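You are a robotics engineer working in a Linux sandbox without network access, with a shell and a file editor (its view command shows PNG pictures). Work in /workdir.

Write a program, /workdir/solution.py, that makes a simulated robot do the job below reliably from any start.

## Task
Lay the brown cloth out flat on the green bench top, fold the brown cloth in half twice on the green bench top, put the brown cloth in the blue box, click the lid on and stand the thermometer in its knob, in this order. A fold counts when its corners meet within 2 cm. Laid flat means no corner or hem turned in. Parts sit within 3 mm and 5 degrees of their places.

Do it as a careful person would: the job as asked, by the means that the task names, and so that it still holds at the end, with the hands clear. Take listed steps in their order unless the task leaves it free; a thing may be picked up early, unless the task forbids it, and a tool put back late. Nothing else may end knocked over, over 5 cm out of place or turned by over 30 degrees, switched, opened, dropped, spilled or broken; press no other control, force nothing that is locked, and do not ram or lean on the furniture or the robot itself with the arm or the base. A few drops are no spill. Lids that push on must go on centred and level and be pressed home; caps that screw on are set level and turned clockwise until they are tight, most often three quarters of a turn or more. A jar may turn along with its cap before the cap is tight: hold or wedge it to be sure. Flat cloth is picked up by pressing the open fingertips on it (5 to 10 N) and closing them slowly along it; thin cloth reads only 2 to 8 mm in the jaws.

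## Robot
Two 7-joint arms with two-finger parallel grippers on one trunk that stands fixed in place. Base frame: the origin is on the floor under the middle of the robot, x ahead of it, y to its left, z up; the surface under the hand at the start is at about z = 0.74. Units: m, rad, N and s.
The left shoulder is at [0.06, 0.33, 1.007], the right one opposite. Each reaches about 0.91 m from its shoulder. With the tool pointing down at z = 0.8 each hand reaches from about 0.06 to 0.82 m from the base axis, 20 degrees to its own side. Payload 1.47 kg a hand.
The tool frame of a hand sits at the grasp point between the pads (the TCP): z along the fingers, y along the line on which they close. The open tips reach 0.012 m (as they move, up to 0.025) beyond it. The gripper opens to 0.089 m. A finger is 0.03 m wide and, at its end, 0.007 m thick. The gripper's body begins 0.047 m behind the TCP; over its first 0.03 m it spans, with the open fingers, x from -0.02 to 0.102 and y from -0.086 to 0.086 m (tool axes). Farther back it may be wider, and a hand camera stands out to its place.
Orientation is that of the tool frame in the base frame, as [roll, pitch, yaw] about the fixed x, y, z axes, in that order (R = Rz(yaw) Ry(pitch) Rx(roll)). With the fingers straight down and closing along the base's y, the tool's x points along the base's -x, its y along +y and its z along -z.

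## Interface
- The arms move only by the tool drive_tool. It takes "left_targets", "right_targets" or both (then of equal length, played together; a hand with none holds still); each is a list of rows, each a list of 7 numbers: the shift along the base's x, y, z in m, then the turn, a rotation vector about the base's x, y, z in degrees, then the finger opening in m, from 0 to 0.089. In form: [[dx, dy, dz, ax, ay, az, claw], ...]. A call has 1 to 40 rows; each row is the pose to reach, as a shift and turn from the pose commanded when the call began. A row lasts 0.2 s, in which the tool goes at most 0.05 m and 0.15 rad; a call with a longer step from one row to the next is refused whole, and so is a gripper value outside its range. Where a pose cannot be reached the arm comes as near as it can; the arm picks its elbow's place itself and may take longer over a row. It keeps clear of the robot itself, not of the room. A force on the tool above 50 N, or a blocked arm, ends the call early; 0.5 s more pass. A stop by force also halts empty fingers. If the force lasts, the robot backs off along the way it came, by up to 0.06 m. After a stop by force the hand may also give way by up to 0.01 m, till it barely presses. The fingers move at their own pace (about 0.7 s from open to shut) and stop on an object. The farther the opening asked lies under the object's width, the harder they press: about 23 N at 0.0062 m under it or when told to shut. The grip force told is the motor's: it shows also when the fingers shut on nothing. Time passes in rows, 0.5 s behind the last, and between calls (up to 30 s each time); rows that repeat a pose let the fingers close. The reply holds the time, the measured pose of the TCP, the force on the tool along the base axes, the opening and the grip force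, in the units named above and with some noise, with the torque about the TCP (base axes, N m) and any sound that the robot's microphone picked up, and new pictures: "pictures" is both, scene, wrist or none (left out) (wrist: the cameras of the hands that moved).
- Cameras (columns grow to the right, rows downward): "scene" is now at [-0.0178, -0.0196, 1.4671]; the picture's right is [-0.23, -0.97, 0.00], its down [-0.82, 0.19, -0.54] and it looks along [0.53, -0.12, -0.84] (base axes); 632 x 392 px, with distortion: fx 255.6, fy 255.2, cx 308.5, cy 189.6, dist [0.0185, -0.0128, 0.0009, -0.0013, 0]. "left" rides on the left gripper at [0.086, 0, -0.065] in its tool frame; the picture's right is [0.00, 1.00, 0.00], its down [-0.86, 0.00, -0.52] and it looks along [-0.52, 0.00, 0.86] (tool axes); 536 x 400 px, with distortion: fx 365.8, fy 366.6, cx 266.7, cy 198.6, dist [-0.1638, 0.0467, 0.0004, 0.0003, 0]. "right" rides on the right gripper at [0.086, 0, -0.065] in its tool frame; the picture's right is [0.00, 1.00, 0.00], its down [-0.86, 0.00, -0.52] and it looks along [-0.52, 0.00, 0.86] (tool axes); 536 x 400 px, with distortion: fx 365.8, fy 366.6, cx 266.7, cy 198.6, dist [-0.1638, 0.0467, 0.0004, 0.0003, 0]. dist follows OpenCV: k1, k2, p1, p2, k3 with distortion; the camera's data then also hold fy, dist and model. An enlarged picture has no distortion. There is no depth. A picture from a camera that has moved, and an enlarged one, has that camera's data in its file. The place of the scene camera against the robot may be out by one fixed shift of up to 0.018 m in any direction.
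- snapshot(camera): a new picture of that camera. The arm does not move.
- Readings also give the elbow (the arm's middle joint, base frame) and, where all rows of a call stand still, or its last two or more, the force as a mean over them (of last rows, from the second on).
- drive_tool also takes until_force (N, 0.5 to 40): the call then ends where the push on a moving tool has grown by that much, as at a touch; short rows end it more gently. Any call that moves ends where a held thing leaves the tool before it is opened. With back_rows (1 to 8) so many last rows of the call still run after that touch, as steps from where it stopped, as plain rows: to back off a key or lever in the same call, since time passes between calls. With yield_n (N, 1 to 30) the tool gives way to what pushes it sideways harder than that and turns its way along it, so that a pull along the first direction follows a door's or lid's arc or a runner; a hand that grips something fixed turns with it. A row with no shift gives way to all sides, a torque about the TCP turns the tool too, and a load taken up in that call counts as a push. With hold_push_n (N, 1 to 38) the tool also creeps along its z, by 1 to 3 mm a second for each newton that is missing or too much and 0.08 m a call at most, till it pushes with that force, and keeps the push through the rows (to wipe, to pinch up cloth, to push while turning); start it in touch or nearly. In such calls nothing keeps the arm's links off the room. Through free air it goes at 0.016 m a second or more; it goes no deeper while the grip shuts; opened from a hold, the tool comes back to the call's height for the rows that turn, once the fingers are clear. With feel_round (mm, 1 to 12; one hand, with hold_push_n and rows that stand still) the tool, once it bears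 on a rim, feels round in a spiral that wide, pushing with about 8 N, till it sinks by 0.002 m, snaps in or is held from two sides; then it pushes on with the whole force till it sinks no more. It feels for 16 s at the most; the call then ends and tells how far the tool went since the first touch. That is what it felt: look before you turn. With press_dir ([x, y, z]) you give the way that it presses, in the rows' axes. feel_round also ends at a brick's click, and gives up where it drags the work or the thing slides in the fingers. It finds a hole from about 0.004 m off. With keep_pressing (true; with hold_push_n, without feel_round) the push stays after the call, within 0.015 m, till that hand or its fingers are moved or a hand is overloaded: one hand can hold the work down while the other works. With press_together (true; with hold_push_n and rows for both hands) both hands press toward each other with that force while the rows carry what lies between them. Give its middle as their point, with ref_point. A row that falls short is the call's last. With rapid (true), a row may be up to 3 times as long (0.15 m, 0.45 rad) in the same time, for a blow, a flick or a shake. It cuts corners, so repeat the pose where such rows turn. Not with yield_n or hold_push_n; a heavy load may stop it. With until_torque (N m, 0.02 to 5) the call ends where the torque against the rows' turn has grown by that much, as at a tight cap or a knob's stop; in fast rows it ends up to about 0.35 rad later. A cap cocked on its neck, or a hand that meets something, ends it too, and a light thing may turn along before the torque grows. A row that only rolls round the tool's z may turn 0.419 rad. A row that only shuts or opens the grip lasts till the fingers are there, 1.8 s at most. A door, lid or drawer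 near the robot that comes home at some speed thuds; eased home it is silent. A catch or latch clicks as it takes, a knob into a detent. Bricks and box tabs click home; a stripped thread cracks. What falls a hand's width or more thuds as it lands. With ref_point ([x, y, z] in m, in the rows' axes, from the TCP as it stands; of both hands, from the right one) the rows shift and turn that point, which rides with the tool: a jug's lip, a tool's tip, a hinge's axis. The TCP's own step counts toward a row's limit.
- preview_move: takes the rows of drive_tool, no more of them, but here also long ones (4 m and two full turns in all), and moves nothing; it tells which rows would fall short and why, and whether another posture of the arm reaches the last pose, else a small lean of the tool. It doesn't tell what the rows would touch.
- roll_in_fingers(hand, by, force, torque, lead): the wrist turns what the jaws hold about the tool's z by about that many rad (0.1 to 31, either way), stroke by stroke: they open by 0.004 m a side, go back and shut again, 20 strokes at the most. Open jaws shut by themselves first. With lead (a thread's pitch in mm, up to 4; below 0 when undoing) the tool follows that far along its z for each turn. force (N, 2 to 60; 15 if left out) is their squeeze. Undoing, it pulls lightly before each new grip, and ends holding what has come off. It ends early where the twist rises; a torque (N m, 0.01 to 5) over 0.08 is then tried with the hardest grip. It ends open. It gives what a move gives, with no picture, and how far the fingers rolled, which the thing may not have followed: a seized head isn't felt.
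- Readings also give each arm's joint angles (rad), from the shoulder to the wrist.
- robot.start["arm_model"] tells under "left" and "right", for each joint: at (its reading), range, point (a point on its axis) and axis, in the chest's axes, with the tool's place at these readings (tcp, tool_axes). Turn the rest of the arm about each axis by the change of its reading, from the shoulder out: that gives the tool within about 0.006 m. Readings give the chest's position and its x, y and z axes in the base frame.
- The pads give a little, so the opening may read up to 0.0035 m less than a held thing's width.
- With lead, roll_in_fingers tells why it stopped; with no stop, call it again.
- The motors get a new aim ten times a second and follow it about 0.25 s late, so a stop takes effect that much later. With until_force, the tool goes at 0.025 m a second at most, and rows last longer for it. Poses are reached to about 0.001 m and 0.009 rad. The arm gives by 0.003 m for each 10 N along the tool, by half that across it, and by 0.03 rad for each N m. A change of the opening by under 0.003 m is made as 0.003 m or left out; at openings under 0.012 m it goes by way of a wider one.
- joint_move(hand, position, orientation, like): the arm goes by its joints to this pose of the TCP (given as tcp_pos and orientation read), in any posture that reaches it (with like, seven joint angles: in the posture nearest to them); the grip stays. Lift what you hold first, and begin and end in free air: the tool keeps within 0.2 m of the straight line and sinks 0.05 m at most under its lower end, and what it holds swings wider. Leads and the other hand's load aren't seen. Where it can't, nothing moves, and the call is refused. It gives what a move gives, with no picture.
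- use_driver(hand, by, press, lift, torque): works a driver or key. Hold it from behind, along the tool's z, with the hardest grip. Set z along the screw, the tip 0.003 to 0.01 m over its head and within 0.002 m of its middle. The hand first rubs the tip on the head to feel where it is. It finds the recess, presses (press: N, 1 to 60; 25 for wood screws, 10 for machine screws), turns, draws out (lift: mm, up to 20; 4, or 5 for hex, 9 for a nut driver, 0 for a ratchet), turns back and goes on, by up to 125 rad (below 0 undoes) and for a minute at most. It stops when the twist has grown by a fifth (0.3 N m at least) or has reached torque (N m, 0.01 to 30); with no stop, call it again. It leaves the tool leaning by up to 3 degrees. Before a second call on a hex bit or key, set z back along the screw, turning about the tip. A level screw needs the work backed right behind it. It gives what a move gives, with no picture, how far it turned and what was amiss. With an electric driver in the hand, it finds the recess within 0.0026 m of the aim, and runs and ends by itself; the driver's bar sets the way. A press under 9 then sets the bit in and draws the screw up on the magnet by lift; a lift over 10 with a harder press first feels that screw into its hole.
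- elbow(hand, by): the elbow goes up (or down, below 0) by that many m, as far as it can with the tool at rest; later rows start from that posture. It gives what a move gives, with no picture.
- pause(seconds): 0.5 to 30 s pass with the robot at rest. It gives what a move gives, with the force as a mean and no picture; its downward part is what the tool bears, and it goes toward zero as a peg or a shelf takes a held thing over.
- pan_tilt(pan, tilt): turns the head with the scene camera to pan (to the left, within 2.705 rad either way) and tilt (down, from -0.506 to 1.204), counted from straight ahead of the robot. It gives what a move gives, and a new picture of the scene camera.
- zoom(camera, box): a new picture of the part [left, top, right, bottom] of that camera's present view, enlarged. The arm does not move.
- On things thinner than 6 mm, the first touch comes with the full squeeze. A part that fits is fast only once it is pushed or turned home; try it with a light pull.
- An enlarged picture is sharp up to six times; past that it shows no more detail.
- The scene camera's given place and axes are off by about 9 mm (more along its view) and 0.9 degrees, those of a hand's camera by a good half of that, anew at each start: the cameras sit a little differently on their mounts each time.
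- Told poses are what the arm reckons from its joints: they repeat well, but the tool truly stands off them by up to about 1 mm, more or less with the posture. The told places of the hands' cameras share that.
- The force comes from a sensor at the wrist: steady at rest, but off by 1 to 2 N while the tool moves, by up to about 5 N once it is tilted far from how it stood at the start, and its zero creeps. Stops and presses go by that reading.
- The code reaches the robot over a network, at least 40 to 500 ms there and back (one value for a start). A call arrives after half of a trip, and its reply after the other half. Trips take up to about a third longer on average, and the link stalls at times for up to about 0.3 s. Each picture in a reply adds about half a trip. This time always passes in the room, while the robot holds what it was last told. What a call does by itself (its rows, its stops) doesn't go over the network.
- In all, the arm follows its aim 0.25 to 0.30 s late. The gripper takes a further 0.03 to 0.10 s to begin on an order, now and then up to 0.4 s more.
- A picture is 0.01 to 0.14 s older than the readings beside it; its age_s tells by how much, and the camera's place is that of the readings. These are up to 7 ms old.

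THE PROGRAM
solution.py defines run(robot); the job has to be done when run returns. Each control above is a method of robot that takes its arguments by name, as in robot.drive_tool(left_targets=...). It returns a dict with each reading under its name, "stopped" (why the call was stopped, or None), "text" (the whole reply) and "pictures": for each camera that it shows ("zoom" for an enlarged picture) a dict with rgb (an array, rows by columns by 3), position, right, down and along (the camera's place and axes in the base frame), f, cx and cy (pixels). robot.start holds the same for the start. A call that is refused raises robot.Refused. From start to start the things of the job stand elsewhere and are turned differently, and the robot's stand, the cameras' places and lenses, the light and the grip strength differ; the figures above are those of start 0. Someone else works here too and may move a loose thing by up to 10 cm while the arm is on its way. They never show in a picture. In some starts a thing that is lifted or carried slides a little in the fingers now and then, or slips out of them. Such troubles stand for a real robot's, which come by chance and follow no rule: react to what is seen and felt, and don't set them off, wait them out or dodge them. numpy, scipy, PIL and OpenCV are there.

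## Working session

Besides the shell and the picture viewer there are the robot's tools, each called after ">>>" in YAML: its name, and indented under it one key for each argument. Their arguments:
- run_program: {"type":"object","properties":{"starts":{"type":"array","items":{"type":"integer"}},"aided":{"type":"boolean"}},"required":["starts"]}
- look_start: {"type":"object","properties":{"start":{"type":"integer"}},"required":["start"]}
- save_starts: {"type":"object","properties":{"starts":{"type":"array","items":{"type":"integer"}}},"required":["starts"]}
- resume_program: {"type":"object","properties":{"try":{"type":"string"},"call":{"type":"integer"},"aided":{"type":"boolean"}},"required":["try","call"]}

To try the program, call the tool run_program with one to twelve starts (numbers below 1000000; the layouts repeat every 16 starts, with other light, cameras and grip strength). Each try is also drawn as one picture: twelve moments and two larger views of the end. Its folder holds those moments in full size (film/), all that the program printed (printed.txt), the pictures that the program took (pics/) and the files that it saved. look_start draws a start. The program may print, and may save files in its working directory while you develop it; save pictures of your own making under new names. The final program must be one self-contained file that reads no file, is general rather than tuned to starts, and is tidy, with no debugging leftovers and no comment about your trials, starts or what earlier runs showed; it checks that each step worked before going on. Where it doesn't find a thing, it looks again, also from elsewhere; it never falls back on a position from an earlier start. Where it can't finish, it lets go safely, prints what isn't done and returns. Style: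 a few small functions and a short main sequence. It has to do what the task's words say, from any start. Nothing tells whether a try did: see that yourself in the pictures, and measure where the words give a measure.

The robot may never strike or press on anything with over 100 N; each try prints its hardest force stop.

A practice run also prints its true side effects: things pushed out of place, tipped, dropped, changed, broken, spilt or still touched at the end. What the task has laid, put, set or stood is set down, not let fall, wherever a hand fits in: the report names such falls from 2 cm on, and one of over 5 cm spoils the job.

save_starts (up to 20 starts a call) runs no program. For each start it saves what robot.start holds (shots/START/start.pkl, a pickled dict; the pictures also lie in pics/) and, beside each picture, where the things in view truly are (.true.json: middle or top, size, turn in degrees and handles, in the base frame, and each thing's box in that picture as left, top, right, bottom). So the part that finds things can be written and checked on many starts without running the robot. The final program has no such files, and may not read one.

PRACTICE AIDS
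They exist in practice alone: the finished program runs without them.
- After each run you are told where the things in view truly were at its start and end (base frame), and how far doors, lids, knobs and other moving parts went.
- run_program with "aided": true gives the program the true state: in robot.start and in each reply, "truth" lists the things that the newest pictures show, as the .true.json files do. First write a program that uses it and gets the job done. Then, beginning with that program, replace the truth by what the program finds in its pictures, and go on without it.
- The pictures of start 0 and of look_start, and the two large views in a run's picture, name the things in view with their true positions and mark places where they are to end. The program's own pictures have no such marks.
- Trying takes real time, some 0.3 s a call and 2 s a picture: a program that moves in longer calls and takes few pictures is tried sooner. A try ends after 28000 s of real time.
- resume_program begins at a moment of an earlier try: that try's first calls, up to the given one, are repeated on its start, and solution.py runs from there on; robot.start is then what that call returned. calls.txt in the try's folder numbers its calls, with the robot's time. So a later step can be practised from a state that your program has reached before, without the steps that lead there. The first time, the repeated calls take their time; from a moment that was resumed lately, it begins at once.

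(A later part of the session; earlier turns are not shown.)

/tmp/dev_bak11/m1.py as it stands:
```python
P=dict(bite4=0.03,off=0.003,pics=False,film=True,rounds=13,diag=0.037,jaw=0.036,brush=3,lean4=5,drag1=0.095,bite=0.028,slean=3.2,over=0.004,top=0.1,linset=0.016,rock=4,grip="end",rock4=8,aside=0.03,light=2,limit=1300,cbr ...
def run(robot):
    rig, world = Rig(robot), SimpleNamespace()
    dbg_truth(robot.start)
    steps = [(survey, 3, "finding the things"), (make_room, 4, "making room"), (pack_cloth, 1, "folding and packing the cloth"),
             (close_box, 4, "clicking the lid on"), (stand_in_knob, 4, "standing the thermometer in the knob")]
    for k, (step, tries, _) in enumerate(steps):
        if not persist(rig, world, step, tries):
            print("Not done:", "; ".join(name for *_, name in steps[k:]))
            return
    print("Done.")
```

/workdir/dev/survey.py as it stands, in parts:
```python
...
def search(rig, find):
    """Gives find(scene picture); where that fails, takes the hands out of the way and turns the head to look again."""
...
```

View /workdir/pics/a.png

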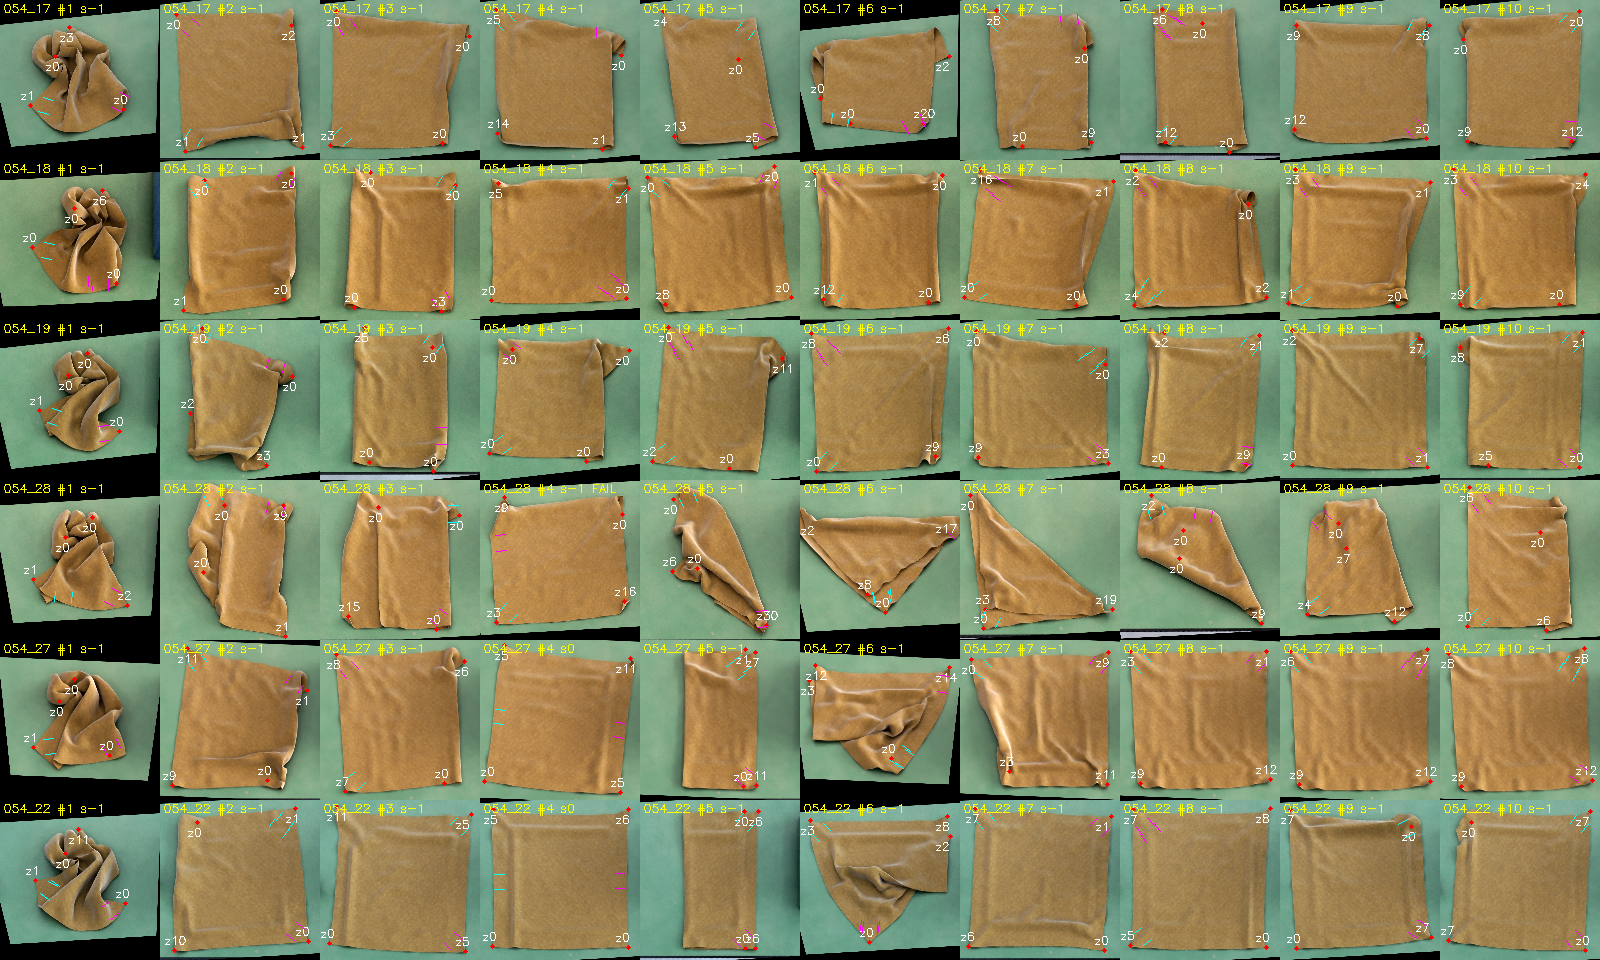

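```bash
cd /workdir && python3 /tmp/shear.py 053 054; for s in 22 27 20 26; do awk '/^STAGE 0/{f=1;n=0} f&&!/^STATE/&&!/TRUE cloth h/&&!/stray/{print substr($0,1,215); n++} /SEEN/{if(f) exit}' runs/054_start$s/log.txt | grep -v "park\|snapshot\|zoom"; echo; done | head -42; awk '/^STAGE 0/{f=1;n=0} f&&!/^STATE/&&!/TRUE cloth h/&&!/stray/{print substr($0,1,215); n++} /SEEN/{if(f) exit}' runs/053_start3/log.txt | grep -v "park\|snapshot\|zoom"
```

```text
/053_0 turn -93 pred along [14. 16.] got [8. 7.] pred out [-2. -5.] got [4. 3.] z [6, 3]
/053_2 turn -89 pred along [ -6. -13.] got [-10.  -9.] pred out [-7.  0.] got [5. 8.] z [3, 0]
/053_3 turn -89 pred along [ -9. -14.] got [ -7. -10.] pred out [-1.  7.] got [4. 7.] z [4, 3]
/053_4 turn -87 pred along [-3. -5.] got [-5. -2.] pred out [ 1. -1.] got [8. 5.] z [1, 2]
/053_6 turn -94 pred along [-5.  3.] got [-4. -1.] pred out [-5. -6.] got [ 7. 11.] z [0, 6]
053_12 turn -90 pred along [ 8. 17.] got [2. 7.] pred out [  2. -12.] got [7. 0.] z [7, 7]
053_14 turn -91 pred along [13.  4.] got [9. 0.] pred out [2. 5.] got [6. 3.] z [5, 11]
053_15 turn -91 pred along [3. 7.] got [2. 3.] pred out [-4.  0.] got [6. 2.] z [5, 10]
054_20 turn -85 pred along [ 2. -2.] got [ 6. 10.] pred out [12. -3.] got [32.  0.] z [0, 6]
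054_20 turn -89 pred along [0. 0.] got [-3. -3.] pred out [ 7. -4.] got [4. 2.] z [4, 7]
054_21 turn -90 pred along [171. -60.] got [59. 47.] pred out [-59. -26.] got [-171.   60.] z [1, 8]
054_21 turn -90 pred along [-311. -314.] got [19. 16.] pred out [-19.  16.] got [311. 314.] z [-3, -3]
054_22 turn -90 pred along [-2. -6.] got [-2. -6.] pred out [ 6. 15.] got [24. 32.] z [6, 6]
054_25 turn -90 pred along [ 5. -1.] got [-1. -1.] pred out [ 3. 10.] got [19. 33.] z [2, 5]
054_25 turn -90 pred along [-1. -3.] got [-11. -14.] pred out [ 3. 10.] got [ 3. 33.] z [2, 1]
054_25 turn 87 pred along [-7. -5.] got [-3. -3.] pred out [12.  6.] got [6. 5.] z [4, 1]
054_26 turn -92 pred along [-2. -2.] got [-14. -12.] pred out [11.  9.] got [ 7. 25.] z [1, 4]
054_26 turn -95 pred along [5. 4.] got [ -8. -12.] pred out [-3. 13.] got [ 1. 34.] z [2, 5]
054_27 turn -83 pred along [ 12. -14.] got [ -2. -12.] pred out [11.  9.] got [29. 24.] z [11, 6]
054_29 turn -90 pred along [-4. -9.] got [3. 0.] pred out [ 8. 10.] got [13.  7.] z [1, 15]
054_29 turn -87 pred along [-4. -2.] got [-11.  -8.] pred out [1. 4.] got [6. 4.] z [5, 5]
STAGE 0 real 577
   SHEAR 0.0057 0
[106] go<hover<first_fold  t=220.4 | l [0.4861, 0.2222, 0.8057] y270 l[0, 0] F[0.4, -0.1, 0.4] w0.0365 | r [0.4861, -0.0642, 0.8047] y-90 l[0, 0] F[0.2, 0.1, -0.3] w0.0355
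[108] go<pinch<first_fold  t=222.1 | l [0.485, 0.2231, 0.7701] y270 l[0, 0] F[0.4, 0.1, 0.3] w0.0365 | r [0.4869, -0.0647, 0.7704] y-90 l[0, 0] F[-0.1, -0.1, -0.2] w0.0352
[109] press<pinch<first_fold  t=224.2 | l [0.4863, 0.2233, 0.766] y270 l[0, 0] F[-1.4, -0.3, 8.1] w0.0369 | r [0.4882, -0.0643, 0.7663] y-90 l[0, 0] F[-2.1, -0.6, 8.4] w0.0359
[110] press<pinch<first_fold  t=232.5 | l [0.4864, 0.2232, 0.7664] y270 l[0, 0] F[-1.3, -0.2, 8.2] w0.0032 | r [0.4878, -0.0637, 0.7668] y-90 l[0, 0] F[-1.6, -0.7, 8.1] w0.004
[111] pinch<first_fold<pack_cloth  t=234.3 | l [0.4849, 0.2234, 0.7828] y270 l[0, 0] F[0.1, -0.1, 0.1] w0.0029 | r [0.4866, -0.0652, 0.7822] y-90 l[0, 0] F[-0.3, 0.0, -0.3] w0.0025
[112] go<through<lift  t=240.1 | l [0.6188, -0.1314, 0.9395] y180 l[9, -8] F[0.1, 0.0, 0.1] w0.0029 | r [0.3385, -0.1348, 0.9403] y-180 l[0, 0] F[0.0, 0.1, -0.4] w0.0025
[113] tauten<first_fold<pack_cloth  t=241.6 | l [0.6235, -0.1311, 0.9394] y180 l[9, -7] F[-1.1, 0.0, 0.1] w0.0029 | r [0.3333, -0.1352, 0.9401] y-180 l[0, 0] F[1.0, -0.1, -0.6] w0.0025 stopped in row 3 (left hand): 
half 0.14510663767737886
[114] go<through<lay  t=245.7 | l [0.6259, 0.1009, 0.7724] y180 l[0, 0] F[-0.2, -0.1, 0.0] w0.0029 | r [0.3355, 0.1005, 0.772] y-180 l[0, 0] F[0.4, -0.3, -0.3] w0.0025
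[115] go<slip_off<first_fold  t=247.4 | l [0.6258, 0.1013, 0.772] y180 l[0, 0] F[0.2, 0.0, 0.1] w0.0181 | r [0.3351, 0.1007, 0.7721] y-180 l[0, 0] F[-0.2, -0.2, -0.3] w0.0184
[116] slip_off<first_fold<pack_cloth  t=249.5 | l [0.6254, 0.136, 0.8223] y180 l[0, 0] F[0.0, 0.1, 0.0] w0.0181 | r [0.3357, 0.1352, 0.8221] y-180 l[0, 0] F[-0.1, -0.1, -0.5] w0.0184
   TRUE cloth  [[0.315, -0.034, 0.741], [0.642, -0.031, 0.741], [0.636, -0.063, 0.747], [0.313, -0.058, 0.747]] 0.54 0.75 d [327, 33, 323, 24, 322, 330]
   SEEN sides [0.3276 0.177  0.3272 0.1674] blunt 0.0037 dent 0.0007 bulge 0.0055 area 0.552 boxed 0.00

STAGE 0 real 577
   SHEAR -0.0033 0
[114] go<hover<first_fold  t=242.5 | l [0.5631, 0.186, 0.8071] y264 l[0, 0] F[0.2, 0.2, 0.3] w0.0352 | r [0.5298, -0.1006, 0.8053] y-96 l[0, 0] F[0.3, 0.0, 0.8] w0.0355
[116] go<pinch<first_fold  t=244.4 | l [0.561, 0.186, 0.7689] y263 l[0, 0] F[0.0, 0.0, 0.3] w0.0352 | r [0.5299, -0.1002, 0.7695] y-97 l[0, 0] F[-0.1, 0.0, 0.5] w0.0355
[117] press<pinch<first_fold  t=246.5 | l [0.5621, 0.1858, 0.7665] y263 l[0, 0] F[-1.2, 0.8, 7.3] w0.0355 | r [0.531, -0.1, 0.7659] y-97 l[0, 0] F[-1.4, 0.2, 8.0] w0.036
[118] press<pinch<first_fold  t=255.0 | l [0.5626, 0.1853, 0.767] y263 l[0, 0] F[-0.5, -0.3, 8.0] w0.0053 | r [0.5313, -0.0998, 0.7661] y-97 l[0, 0] F[-0.4, 0.2, 8.4] w0.0027
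[119] pinch<first_fold<pack_cloth  t=256.3 | l [0.5611, 0.1859, 0.7827] y263 l[0, 0] F[0.0, 0.1, 0.4] w0.0025 | r [0.5295, -0.1009, 0.7813] y-97 l[0, 0] F[0.0, 0.1, 0.4] w0.0027
[120] go<through<lift  t=261.9 | l [0.6665, -0.1523, 0.9372] y180 l[21, -16] F[-1.5, -0.5, 0.9] w0.0025 | r [0.391, -0.1584, 0.9404] y-180 l[0, 0] F[0.2, 0.0, 0.2] w0.0027
[121] tauten<first_fold<pack_cloth  t=263.4 | l [0.6692, -0.1518, 0.9372] y180 l[21, -17] F[-2.6, -0.7, 1.0] w0.0025 | r [0.3874, -0.1591, 0.9405] y-180 l[0, 0] F[1.1, 0.1, 0.1] w0.0027 stopped in row 3 (right hand)
half 0.1432831383089102
[122] go<through<lay  t=267.6 | l [0.6765, 0.0747, 0.7752] y179 l[1, 0] F[0.0, -0.5, 2.8] w0.0025 | r [0.3894, 0.0765, 0.7721] y-180 l[0, 0] F[0.2, 0.1, 0.4] w0.0027
[123] go<slip_off<first_fold  t=269.1 | l [0.6755, 0.0762, 0.7717] y179 l[0, 0] F[0.1, 0.0, 0.3] w0.0173 | r [0.3893, 0.0765, 0.771] y-180 l[0, 0] F[0.1, 0.0, 0.3] w0.018
[124] slip_off<first_fold<pack_cloth  t=271.3 | l [0.677, 0.1091, 0.826] y179 l[1, 0] F[0.0, 0.1, 0.3] w0.0175 | r [0.3895, 0.1106, 0.8227] y-180 l[0, 0] F[0.0, 0.0, 0.3] w0.018
   TRUE cloth  [[0.374, -0.085, 0.752], [0.376, -0.056, 0.741], [0.701, -0.059, 0.742], [0.689, -0.083, 0.748]] 0.54 0.755 d [31, 325, 27, 315, 328, 314]
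   SEEN sides [0.3344 0.1744 0.3235 0.1732] blunt 0.0106 dent 0.0036 bulge 0.0044 area 0.554 boxed 0.00

STAGE 0 real 368
   SHEAR -0.0086 0
[79] go<hover<first_fold  t=148.6 | l [0.4778, 0.1865, 0.8051] y86 l[0, 0] F[0.4, 0.1, 0.7] w0.0355 | r [0.4598, -0.1015, 0.8054] y-94 l[0, 0] F[0.3, -0.2, -0.2] w0.0355
[81] go<pinch<first_fold  t=150.3 | l [0.4782, 0.1862, 0.7699] y86 l[0, 0] F[0.2, 0.2, 0.4] w0.0355 | r [0.4596, -0.1019, 0.7695] y-94 l[0, 0] F[0.4, 0.2, -0.2] w0.0355
[82] press<pinch<first_fold  t=152.4 | l [0.4794, 0.1855, 0.7663] y86 l[0, 0] F[-1.2, -0.3, 8.4] w0.0355 | r [0.4604, -0.1011, 0.766] y-94 l[0, 0] F[-1.3, -0.3, 7.7] w0.0355
[83] press<pinch<first_fold  t=164.7 | l [0.4806, 0.1854, 0.7673] y86 l[1, 0] F[-0.8, 0.2, 9.3] w0.0067 | r [0.4601, -0.1001, 0.7667] y-93 l[1, 0] F[0.2, 0.9, 6.4] w0.0024
[84] pinch<first_fold<pack_cloth  t=166.0 | l [0.478, 0.1857, 0.7823] y86 l[0, 0] F[0.4, 0.1, 0.5] w0.0019 | r [0.4593, -0.1025, 0.7825] y-93 l[0, 0] F[-0.3, 0.1, -0.2] w0.0024
[85] go<through<lift  t=171.8 | l [0.617, -0.155, 0.9391] y0 l[12, -10] F[0.5, -0.1, 0.5] w0.0019 | r [0.3378, -0.1586, 0.9393] y-180 l[0, 0] F[0.0, 0.4, -0.3] w0.0024
[86] tauten<first_fold<pack_cloth  t=173.3 | l [0.6205, -0.1541, 0.9391] y0 l[12, -11] F[-1.1, -0.1, 0.5] w0.0019 | r [0.3336, -0.1587, 0.9409] y-180 l[0, 0] F[1.8, -0.1, -0.6] w0.0024 stopped in row 3 (right hand):
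half 0.14405477167522254
STAGE 0 real 782
[160] go<hover<first_fold  t=335.4 | l [0.5072, 0.2458, 0.8054] y89 l[-1, 0] F[0.5, -0.7, -0.5] w0.0357 | r [0.5019, -0.0395, 0.805] y-91 l[0, 0] F[0.2, 0.1, 0.1] w0.0363
[162] go<pinch<first_fold  t=337.1 | l [0.5068, 0.2468, 0.7695] y89 l[0, 0] F[0.1, -0.2, -0.1] w0.0357 | r [0.5014, -0.0394, 0.7702] y-91 l[0, 0] F[-0.1, 0.3, 0.1] w0.0363
[163] press<pinch<first_fold  t=339.1 | l [0.5078, 0.2459, 0.7663] y89 l[0, 0] F[-1.1, 0.6, 7.6] w0.036 | r [0.5024, -0.0385, 0.7652] y-91 l[0, 0] F[-1.8, -0.7, 8.6] w0.0369
[164] press<pinch<first_fold  t=348.4 | l [0.5098, 0.2458, 0.7685] y89 l[1, 0] F[1.6, 0.2, 8.0] w0.0019 | r [0.5027, -0.0376, 0.7655] y-91 l[1, 0] F[0.0, 0.8, 7.5] w0.0053
[165] pinch<first_fold<pack_cloth  t=349.8 | l [0.5065, 0.2461, 0.7836] y89 l[0, 0] F[0.3, -0.9, -0.7] w0.0019 | r [0.5006, -0.0394, 0.7805] y-91 l[0, 0] F[-0.3, 0.2, -0.2] w0.0025
[166] go<through<lift  t=355.6 | l [0.6345, -0.1122, 0.9394] y-0 l[9, -7] F[0.3, -0.3, -0.7] w0.0019 | r [0.3572, -0.1137, 0.9398] y-180 l[0, 0] F[0.0, 0.2, -0.2] w0.0025
[167] tauten<first_fold<pack_cloth  t=357.0 | l [0.6394, -0.1111, 0.9392] y0 l[10, -7] F[-0.3, -0.3, -0.5] w0.0019 | r [0.3505, -0.1147, 0.9396] y-180 l[0, 0] F[0.8, 0.3, -0.2] w0.0025
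half 0.14452619599181163
[168] go<through<lay  t=361.9 | l [0.6425, 0.1207, 0.7722] y-0 l[0, 0] F[0.2, -0.5, 1.2] w0.0019 | r [0.353, 0.1211, 0.7721] y-180 l[0, 0] F[0.4, 0.2, 0.5] w0.0025
[169] go<slip_off<first_fold  t=364.3 | l [0.6425, 0.1207, 0.7722] y-0 l[0, 0] F[0.2, -0.4, -0.6] w0.018 | r [0.353, 0.1211, 0.7722] y-180 l[0, 0] F[0.1, 0.2, -0.1] w0.0183
[170] slip_off<first_fold<pack_cloth  t=366.5 | l [0.642, 0.1555, 0.8214] y-0 l[0, 0] F[0.2, -0.5, -0.9] w0.018 | r [0.3531, 0.1567, 0.8226] y-180 l[0, 0] F[-0.1, 0.5, -0.1] w0.0183
   TRUE cloth  [[0.331, -0.025, 0.747], [0.338, -0.021, 0.743], [0.663, -0.017, 0.741], [0.653, -0.024, 0.744]] 0.5 0.755 d [9, 325, 12, 322, 332, 315]
   SEEN sides [0.33   0.1571 0.3227 0.1638] blunt 0.0071 dent 0.0047 bulge 0.0069 area 0.513
```

```bash
cd /workdir && python3 - <<'E'
import glob,re,ast,numpy as np
for d in sorted(glob.glob('runs/054_*')):
    L=list(open(d+'/log.txt'))[:900]; out=[]; n=0
    for i,l in enumerate(L[:-1]):
        if 'TRUE cloth  [' in l and 'SEEN' in L[i+1]:
            n+=1
            m=re.search(r'(\[\[.*\]\]) (\S+) (\S+) d (.*)',l); dd=ast.literal_eval(m[4])
            s=re.search(r'sides \[(.*?)\] blunt (\S+) dent (\S+) bulge (\S+) area (\S+)',L[i+1])
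            nxt=[x.split()[1] for x in L[i+1:i+14] if x.startswith('STAGE')][:1]
            if float(s[5])>0.945: print(d[-2:],n,m[2],dd,[int(float(x)*1000) for x in s[1].split()],[int(float(s[j])*1000) for j in (2,3,4)],s[5],nxt,[x.split(']')[1].split()[0] for x in L[i+1:i+14] if 'CURL' in x])
E
for s in 17 18 19 23 28 22 27; do echo -n "$s: "; grep -h "SEEN\|TAKE" runs/054_start$s/log.txt | python3 -c "
import sys,re
for l in sys.stdin:
    if 'SEEN' in l: print(int(100*float(re.search(r'area (\S+)',l)[1])),end=' ')
    else: print('(%s%s %d)'%(*['c' if j=='0.036' else 'h' for j in re.findall(r'\), (0\.0\d+),',l)],int(re.findall(r', (-?\d+)\)',l)[0])),end=' ')
print()"; done
```

```text
17 11 0.93 [277, 292, 323, 313, 455, 393] [323, 307, 324, 311] [30, 13, 9] 0.967 ['-1'] []
17 12 0.96 [311, 309, 319, 314, 455, 430] [324, 314, 321, 318] [12, 2, 6] 0.997 ['-1'] ['0.0126']
17 13 0.98 [310, 309, 320, 320, 456, 434] [323, 322, 325, 315] [11, 2, 6] 1.009 ['-1'] ['0.0113']
17 17 0.94 [310, 297, 320, 323, 453, 429] [322, 318, 327, 301] [9, 4, 8] 0.979 ['-1'] []
18 5 0.92 [299, 309, 303, 313, 445, 421] [304, 308, 326, 316] [15, 4, 20] 0.963 ['-1'] []
18 12 0.92 [296, 284, 321, 320, 445, 416] [302, 310, 331, 323] [9, 5, 3] 0.969 ['-1'] []
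19 6 0.94 [305, 284, 321, 322, 458, 411] [318, 327, 328, 290] [8, 5, 9] 0.970 ['-1'] []
19 9 0.95 [300, 301, 320, 317, 453, 421] [325, 307, 319, 316] [9, 2, 8] 0.981 ['-1'] []
19 11 0.96 [298, 304, 320, 321, 457, 420] [328, 325, 320, 301] [7, 5, 6] 0.991 ['-1'] []
19 12 0.95 [306, 305, 309, 316, 447, 426] [321, 319, 316, 313] [16, 5, 9] 0.983 ['-1'] ['0.0135']
19 14 0.96 [301, 301, 319, 317, 451, 423] [327, 307, 318, 317] [9, 2, 7] 0.985 ['-1'] []
19 16 0.95 [300, 305, 317, 318, 451, 425] [322, 321, 320, 309] [12, 3, 5] 0.988 ['-1'] []
20 3 0.97 [323, 321, 312, 317, 456, 445] [324, 317, 324, 322] [7, 4, 5] 1.011 ['0'] []
20 6 0.95 [312, 319, 320, 324, 456, 446] [326, 328, 304, 314] [6, 1, 18] 0.993 ['-1'] []
20 7 0.96 [319, 319, 324, 320, 458, 448] [324, 328, 325, 306] [4, 2, 6] 1.008 ['-1'] []
20 8 0.96 [322, 320, 313, 320, 454, 447] [319, 321, 322, 315] [3, 2, 7] 1.002 ['0'] []
21 3 0.3 [76, 213, 180, 133, 186, 208] [330, 324, 320, 316] [8, 3, 7] 1.019 ['0'] ['0.0068']
21 10 0.94 [311, 317, 314, 314, 443, 445] [317, 316, 327, 309] [6, 4, 11] 0.987 ['-1'] []
21 11 0.94 [311, 317, 314, 314, 443, 445] [330, 310, 315, 311] [8, 6, 9] 0.984 ['-1'] []
21 12 0.94 [311, 317, 314, 314, 443, 445] [321, 320, 322, 316] [6, 1, 11] 1.003 ['0'] []
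22 2 0.9 [236, 316, 316, 314, 387, 445] [320, 280, 318, 330] [8, 3, 10] 0.947 ['-1'] []
22 3 0.96 [316, 316, 323, 324, 452, 453] [329, 311, 319, 317] [12, 2, 17] 0.999 ['-1'] []
22 4 0.97 [323, 321, 319, 321, 453, 454] [317, 323, 325, 315] [4, 3, 12] 1.006 ['0'] []
22 7 0.97 [318, 322, 324, 322, 459, 450] [312, 322, 324, 320] [2, 1, 8] 1.002 ['-1'] []
22 8 0.97 [322, 321, 320, 322, 459, 449] [323, 323, 326, 310] [6, 3, 9] 1.008 ['-1'] []
22 9 0.9 [322, 324, 287, 270, 448, 398] [288, 315, 323, 318] [8, 4, 16] 0.947 ['-1'] []
22 10 0.95 [323, 323, 287, 282, 450, 407] [324, 314, 319, 319] [15, 5, 10] 0.993 ['-1'] ['0.0192']
22 11 0.96 [322, 317, 316, 318, 451, 448] [320, 325, 325, 313] [8, 5, 6] 1.004 ['-1'] ['0.0113']
22 16 0.94 [316, 311, 318, 315, 457, 435] [330, 319, 317, 294] [5, 5, 14] 0.973 ['-1'] []
23 8 0.96 [319, 321, 319, 318, 456, 446] [320, 325, 330, 307] [7, 2, 5] 1.008 ['-1'] []
23 14 0.9 [316, 290, 313, 322, 448, 429] [319, 307, 321, 294] [8, 5, 17] 0.949 ['-1'] []
23 16 0.92 [316, 303, 317, 318, 454, 432] [321, 307, 306, 317] [11, 4, 20] 0.960 ['-1'] []
23 17 0.96 [320, 313, 322, 313, 452, 444] [321, 323, 325, 307] [10, 1, 11] 0.998 [] []
25 6 0.95 [322, 314, 316, 316, 452, 444] [316, 320, 318, 321] [7, 3, 6] 0.992 ['0'] []
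25 8 0.97 [324, 319, 322, 320, 455, 453] [322, 323, 322, 319] [5, 2, 5] 1.011 ['0'] []
25 11 0.96 [317, 319, 321, 317, 457, 444] [314, 314, 326, 321] [5, 2, 7] 0.998 ['0'] []
26 4 0.97 [315, 323, 317, 311, 449, 446] [324, 317, 325, 313] [9, 4, 6] 0.998 ['-1'] ['0.0114']
26 5 0.96 [317, 320, 318, 320, 447, 454] [320, 321, 311, 319] [4, 1, 9] 0.994 ['-1'] []
26 6 0.97 [320, 321, 320, 317, 449, 454] [316, 321, 328, 314] [7, 2, 11] 1.001 ['0'] []
26 12 0.96 [319, 322, 319, 315, 460, 442] [320, 321, 322, 318] [4, 4, 7] 1.003 ['0'] []
27 4 0.96 [312, 323, 321, 297, 444, 442] [315, 320, 325, 319] [8, 3, 12] 1.001 ['0'] ['0.0085']
27 8 0.96 [305, 314, 321, 310, 449, 435] [323, 323, 327, 312] [13, 6, 3] 1.005 ['-1'] []
27 9 0.98 [307, 315, 323, 314, 451, 439] [327, 327, 327, 312] [11, 4, 6] 1.021 ['-1'] []
27 10 0.97 [307, 315, 319, 314, 452, 435] [327, 324, 321, 316] [12, 5, 10] 1.013 ['-1'] ['0.0076', '0.0102']
28 12 0.93 [321, 289, 297, 322, 445, 423] [317, 319, 325, 294] [9, 11, 7] 0.960 ['-1'] []
28 15 0.94 [312, 304, 318, 317, 448, 437] [321, 315, 325, 301] [8, 6, 10] 0.971 ['-1'] []
28 16 0.91 [316, 311, 273, 282, 437, 396] [305, 315, 325, 307] [12, 7, 5] 0.951 ['-1'] []
28 17 0.93 [318, 314, 308, 305, 445, 435] [316, 309, 323, 304] [14, 6, 10] 0.960 ['-1'] []
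29 4 0.97 [318, 323, 318, 318, 454, 448] [326, 320, 319, 320] [9, 3, 7] 1.012 ['-1'] ['0.009']
29 6 0.93 [303, 311, 314, 318, 437, 444] [329, 306, 313, 314] [7, 5, 15] 0.977 ['-1'] []
29 7 0.97 [321, 316, 316, 317, 444, 453] [320, 324, 324, 318] [9, 3, 10] 1.012 ['0'] ['0.0058']
29 14 0.93 [305, 305, 309, 323, 448, 430] [304, 325, 319, 319] [12, 5, 18] 0.981 ['-1'] []
29 15 0.96 [320, 319, 304, 322, 449, 446] [327, 314, 319, 319] [11, 2, 7] 1.004 ['0'] ['0.0059']
17: 39 (ch 49) 84 (cc -93) 87 (cc -90) 82 (hc 1) 67 (cc 79) 60 (hh 8) 70 (hc -5) 63 (cc -91) 86 (cc 88) 82 (hc 92) 96 (cc -88) 99 (cc 4) 100 (cc -90) 88 (ch -90) 90 (cc -90) 89 (cc -90) 97 (cc -90) 84 
18: 37 (ch 58) 79 (cc 0) 79 (cc 91) 91 (cc 89) 96 (cc -5) 88 (cc -92) 91 (cc -84) 85 (cc -92) 89 (cc -88) 89 (cc -93) 89 (cc -88) 96 (cc -86) 92 (cc -91) 85 (cc -89) 87 (cc -88) 91 (cc -89) 85 (cc -89) 90 
19: 30 (cc 70) 55 (hh 18) 68 (hc 90) 73 (cc -86) 82 (cc -85) 97 (cc -93) 92 (cc 89) 82 (hc 94) 98 (ch 89) 85 (cc 92) 99 (cc 90) 98 (cc 1) 92 (hc 91) 98 (cc 89) 93 (cc 91) 98 (cc 90) 86 (hc -91) 88 (ch 94) 83 
23: 35 (cc 28) 64 (cc -83) 37 (hh 78) 49 (hc 15) 47 41 (hc 78) 87 (cc -87) 100 (cc -90) 92 (cc -89) 93 (cc -90) 93 (cc -90) 94 (cc -89) 90 (cc -90) 94 (cc -90) 84 (cc -88) 96 (cc 95) 99 
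28: 33 (hc 20) 65 (hc 12) 77 (ch 91) 87 (hc -95) 39 (hc 84) 52 (ch -52) 52 40 (hc 10) 55 (hc -40) 73 (cc -90) 90 (cc -91) 96 (cc 88) 88 (cc 92) 93 (cc -89) 97 (cc -89) 95 (cc -88) 96 (cc -89) 82 
22: 33 (cc 82) 94 (cc 85) 99 (cc 93) 100 55 (cc 91) 65 (cc 88) 100 (cc 3) 100 (cc -90) 94 (cc 87) 99 (cc 92) 100 (cc 90) 91 (cc 90) 92 (cc 87) 87 (cc 91) 85 (cc -90) 97 (cc -86) 59 (hc -27) 57 31 
27: 34 (cc 43) 83 (cc 8) 89 (cc -94) 100 55 (cc 91) 59 (hh -50) 87 (cc 0) 100 (cc -1) 102 (cc -1) 101 (cc 87) 91 (cc -86) 80 (cc 94) 82 (hc -95) 76 (ch 91) 74 (hc -92) 66 47 
```

```bash
cd /workdir; wc -l dev/*.py; cat ex.sh; cat dev/m1.py; cat dev/core.py
```

```text
    14 dev/_e.py
   405 dev/cloth.py
   139 dev/cloth_old.py
   212 dev/core.py
    45 dev/dbg.py
    25 dev/e1.py
    12 dev/e10.py
     9 dev/e11.py
    23 dev/e12.py
    26 dev/e13.py
    36 dev/e14.py
     6 dev/e15.py
    11 dev/e16.py
    24 dev/e17.py
    26 dev/e18.py
    22 dev/e19.py
    30 dev/e2.py
    22 dev/e3.py
    33 dev/e4.py
    23 dev/e5.py
    27 dev/e6.py
    27 dev/e7.py
    20 dev/e8.py
    40 dev/e9.py
    98 dev/fold.py
   153 dev/job.py
    33 dev/kin.py
    67 dev/lib0.py
   141 dev/lid.py
    14 dev/m1.py
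    11 dev/m2.py
    37 dev/m3.py
    18 dev/off.py
   118 dev/outline.py
   132 dev/survey.py
    29 dev/t_cal.py
    30 dev/t_cal2.py
    13 dev/t_tips.py
   167 dev/thermo.py
   145 dev/vision.py
    17 dev/x1.py
  2480 total
#!/bin/bash
# ex.sh main staterun 'dict'
cd /workdir; sed "s/__P__/dict($3)/" dev/$1.py > dev/_e.py; ./mk.sh _e $2
P=dict(off=-0.0005,pics=False,film=True,rounds=40,bite=0.031,aside=0.03,grips=[(0.045,4),(0.045,5),(0.052,3.5),(0.052,4.5)],limit=2300)
VARIANTS=__P__
def run(robot):
    rig, world = Rig(robot), SimpleNamespace()
    dbg_truth(robot.start)
    import os; k=int(re.search(r'start(\d+)',os.getcwd()).group(1)); P['k']=k
    for group in VARIANTS['v']: P.update(group[k%len(group)]); dbg('VARIANT',group[k%len(group)],os.getcwd(),k)
    steps = [(survey, 3, "finding the things"), (make_room, 4, "making room"), (pack_cloth, 1, "folding and packing the cloth"),
             (close_box, 4, "clicking the lid on"), (stand_in_knob, 4, "standing the thermometer in the knob")]
    for k, (step, tries, _) in enumerate(steps):
        if not persist(rig, world, step, tries):
            print("Not done:", "; ".join(name for *_, name in steps[k:]))
            return
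    print("Done.")
import contextlib
import itertools
import re
import cv2
import numpy as np
from types import SimpleNamespace
from scipy.ndimage import gaussian_filter1d, maximum_filter1d
from scipy.optimize import least_squares
from scipy.spatial.transform import Rotation as Rot

BENCH = 0.74
SIDE = {"left": 1, "right": -1}          # the sign of y on each hand's own side
SHOULDER = {hand: np.array([0.06, 0.33 * sign]) for hand, sign in SIDE.items()}
OPEN = 0.089
UP = np.array([0, 0, 1.0])
HOME_JOINTS = [0.6, -0.75, -0.6, 2.15, -0.4, 1.6, -1.5]
DOWN = Rot.from_euler("xyz", [np.pi, 0, np.pi])


class Failed(Exception):
    """A step could not be done."""


def unit(v):
    return np.asarray(v, float) / np.linalg.norm(v)


def heading(v):
    return np.degrees(np.arctan2(v[1], v[0]))


def direction(angle):
    return np.array([np.cos(np.radians(angle)), np.sin(np.radians(angle))])


def across(v):
    return np.array([-v[1], v[0]])


def wrapped(angle, period=360):
    return (angle + period / 2) % period - period / 2


def at(xy, z):
    return np.array([xy[0], xy[1], z], float)


# ------------------------------------------------------------------ motion

class Pose:
    """A hand's place, yaw (0: camera toward the robot), lean of the fingers (degrees along x, y) and opening."""

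    def __init__(self, pos, yaw, lean=(0, 0), grip=OPEN):
        self.pos, self.yaw, self.lean, self.grip = np.array(pos, float), yaw, np.array(lean, float), grip

    def but(self, **changes):
        return Pose(**{**vars(self), **changes})

    def moved(self, shift, **changes):
        return self.but(pos=self.pos + shift, **changes)

    def toward(self, other, part):
        return Pose(**{k: v + part * (vars(other)[k] - v) for k, v in vars(self).items()})

    @property
    def rot(self):
        swing = Rot.from_rotvec([self.lean[1], -self.lean[0], 0], degrees=True)
        return swing * Rot.from_euler("z", self.yaw, degrees=True) * DOWN

    def point(self, local):
        """Where a point given in the tool's axes is."""
        return self.pos + self.rot.apply(local)

    def placing(self, local, goal):
        """This pose shifted so that a point given in the tool's axes is at the goal."""
        return self.moved(goal - self.point(local))


def leaning(point, yaw, lean, grip, depth):
    """The pose with this point so far beyond the TCP, the fingers leaning by so much toward the camera's side."""
    return Pose(point, yaw, lean * direction(yaw + 180), grip).placing([0, 0, depth], point)


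def wrist_yaw(hand, yaw):
    """The same yaw, within the range through which this wrist turns freely."""
    middle = 150 * SIDE[hand]
    return wrapped(yaw - middle) + middle


def stretch_of(hand, point):
    return np.linalg.norm(point[:2] - SHOULDER[hand])


def reach_lean(hand, point):
    """How far the fingers must point away from the shoulder to reach a point."""
    upright = 0.69 - 2.0 * max(point[2] - 0.9, 0) ** 2
    return unit(point[:2] - SHOULDER[hand]) * np.clip((stretch_of(hand, point) - upright) / 0.0038, 0, 45)


def above(hand, pose):
    """The pose from which the hand comes down to this one."""
    pos = at(pose.pos, max(pose.pos[2], 0.925))
    return pose.but(pos=pos, lean=max(pose.lean, reach_lean(hand, pos), key=np.linalg.norm))


def pose_of(hand, pos, rot, grip=OPEN):
    z = rot.apply([0, 0, 1])
    lean = z[:2] / max(np.linalg.norm(z[:2]), 1e-9) * np.degrees(np.arctan2(np.linalg.norm(z[:2]), -z[2]))
    twist = Pose(pos, 0, lean).rot.inv() * rot
    return Pose(pos, wrist_yaw(hand, -np.degrees(twist.as_rotvec()[2])), lean, grip)


class Rig:
    """Moves the hands through absolute poses, takes pictures and keeps the newest readings."""

    def __init__(self, robot):
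        self.robot, self.last, self.sounds = robot, robot.start, []
        self.grip = {hand: OPEN for hand in SIDE}
        self.mounts = {camera: np.zeros(6) for camera in ("left", "right", "scene")}

    def call(self, name, **args):
        self.last = {**self.last, **getattr(self.robot, name)(**args)}
        self.sounds += [line for line in self.last["text"].splitlines() if line.startswith("heard")]
        dbg_call(self, name, args)  #DBG
        return self.last

    def pose(self, hand):
        rot = Rot.from_euler("xyz", self.last[hand + "_orientation"])
        return pose_of(hand, self.last[hand + "_tcp_pos"], rot, self.grip[hand])

    def force(self, hand):
        return np.array(self.last[hand + "_contact_force"], float)

    def width(self, hand):
        return self.last[hand + "_grip_width"]

    def steps(self, paths, step, turn):
        """Cuts equally long lists of poses, one for each hand, into short steps; the present poses come first."""
        paths = {h: [self.pose(h)] + (p if isinstance(p, list) else [p]) for h, p in paths.items()}
        steps = [{h: p[0] for h, p in paths.items()}]
        for k in range(1, len(next(iter(paths.values())))):
            legs = {h: (p[k - 1], p[k]) for h, p in paths.items()}
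            count = int(max(1 + max(np.linalg.norm(b.pos - a.pos) / step,
                                    np.radians(abs(b.yaw - a.yaw) + np.linalg.norm(b.lean - a.lean)) / turn)
                            for a, b in legs.values()))
            steps += [{h: a.toward(b, (i + 1) / count) for h, (a, b) in legs.items()} for i in range(count)]
        return steps

    def targets(self, steps):
        return {h + "_targets": [self.row(origin, s[h]) for s in steps[1:]] for h, origin in steps[0].items()}

    def move(self, paths, step=0.04, turn=0.14, rest=0, **options):
        """Moves the hands through their poses, also past one that they only just miss; gives the reason if it is stopped."""
        steps = self.steps(paths, step, turn)
        steps += steps[-1:] * rest
        while len(steps) > 1:
            self.grip.update({h: p.grip for h, p in steps[:41][-1].items()})
            reply = self.call("drive_tool", **self.targets(steps[:41]), **options)
            short = re.search(r"row (\d+): .* short by ([\d.]+) m", reply["text"])
            left = steps[1 + (int(short[1]) if short else 40):]
            if reply["stopped"] or not left or short and float(short[2]) > 0.015:
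                break
            steps = self.steps({h: [s[h] for s in left] for h in paths}, step, turn)
        return self.last["stopped"]

    def reaches(self, paths):
        """Whether the arms could follow these paths."""
        text = self.robot.preview_move(**self.targets(self.steps(paths, 0.15, 0.8)))["text"]
        dbg("   PREVIEW", text[:300].replace("\n", " "))  #DBG
        return all(float(short) < 0.004 for short in re.findall(r"short by ([\d.]+) m", text))

    @staticmethod
    def row(origin, pose):
        turn = (pose.rot * origin.rot.inv()).as_rotvec(degrees=True)
        return [float(v) for v in (*(pose.pos - origin.pos), *turn, np.clip(pose.grip, 0, OPEN))]

    def home(self, hand):
        return Pose([0.35, 0.44 * SIDE[hand], 1.1], 90 * SIDE[hand])

    def reset_posture(self, hand):
        goal = self.home(hand)
        with contextlib.suppress(self.robot.Refused):
            self.call("joint_move", hand=hand, position=goal.pos.tolist(),
                      orientation=goal.rot.as_euler("xyz").tolist(), like=HOME_JOINTS)

    def look(self, camera):
        return View(self.call("snapshot", camera=camera)["pictures"][camera], camera, self.mounts[camera])

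    def zoom(self, view, points):
        """An enlarged picture of the part of a present view that shows these points."""
        pixels, size = view.pixels(points), view.rgb.shape[1::-1]
        low, high = np.clip(pixels.min(0), 0, np.subtract(size, 40)), np.clip(pixels.max(0), 40, size)
        picture = self.call("zoom", camera=view.camera, box=[int(v) for v in (*low, *high)])["pictures"]["zoom"]
        return View(picture, view.camera, self.mounts[view.camera])

    def go(self, paths, **options):
        """A move that has to arrive."""
        if self.move(paths, **options):
            raise Failed("a move was cut short: " + self.last["stopped"])
        for hand, path in paths.items():
            if np.linalg.norm(self.pose(hand).pos - (path[-1] if isinstance(path, list) else path).pos) > 0.018:
                raise Failed("the %s hand fell short of its aim" % hand)

    def park(self, *hands):
        """Raises the hands and takes them out of the scene camera's view, in their home posture."""
        hands = hands or SIDE
        self.move({h: [above(h, self.pose(h)), self.home(h)] for h in hands}, step=0.048)
        for hand in hands:
            if np.linalg.norm(self.pose(hand).pos - self.home(hand).pos) > 0.02:
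                self.move({hand: [above(hand, self.pose(hand)), self.home(hand)]})
            if np.abs(np.subtract(self.last[hand + "_joint angles"], HOME_JOINTS)).max() > 0.3:
                self.reset_posture(hand)
```

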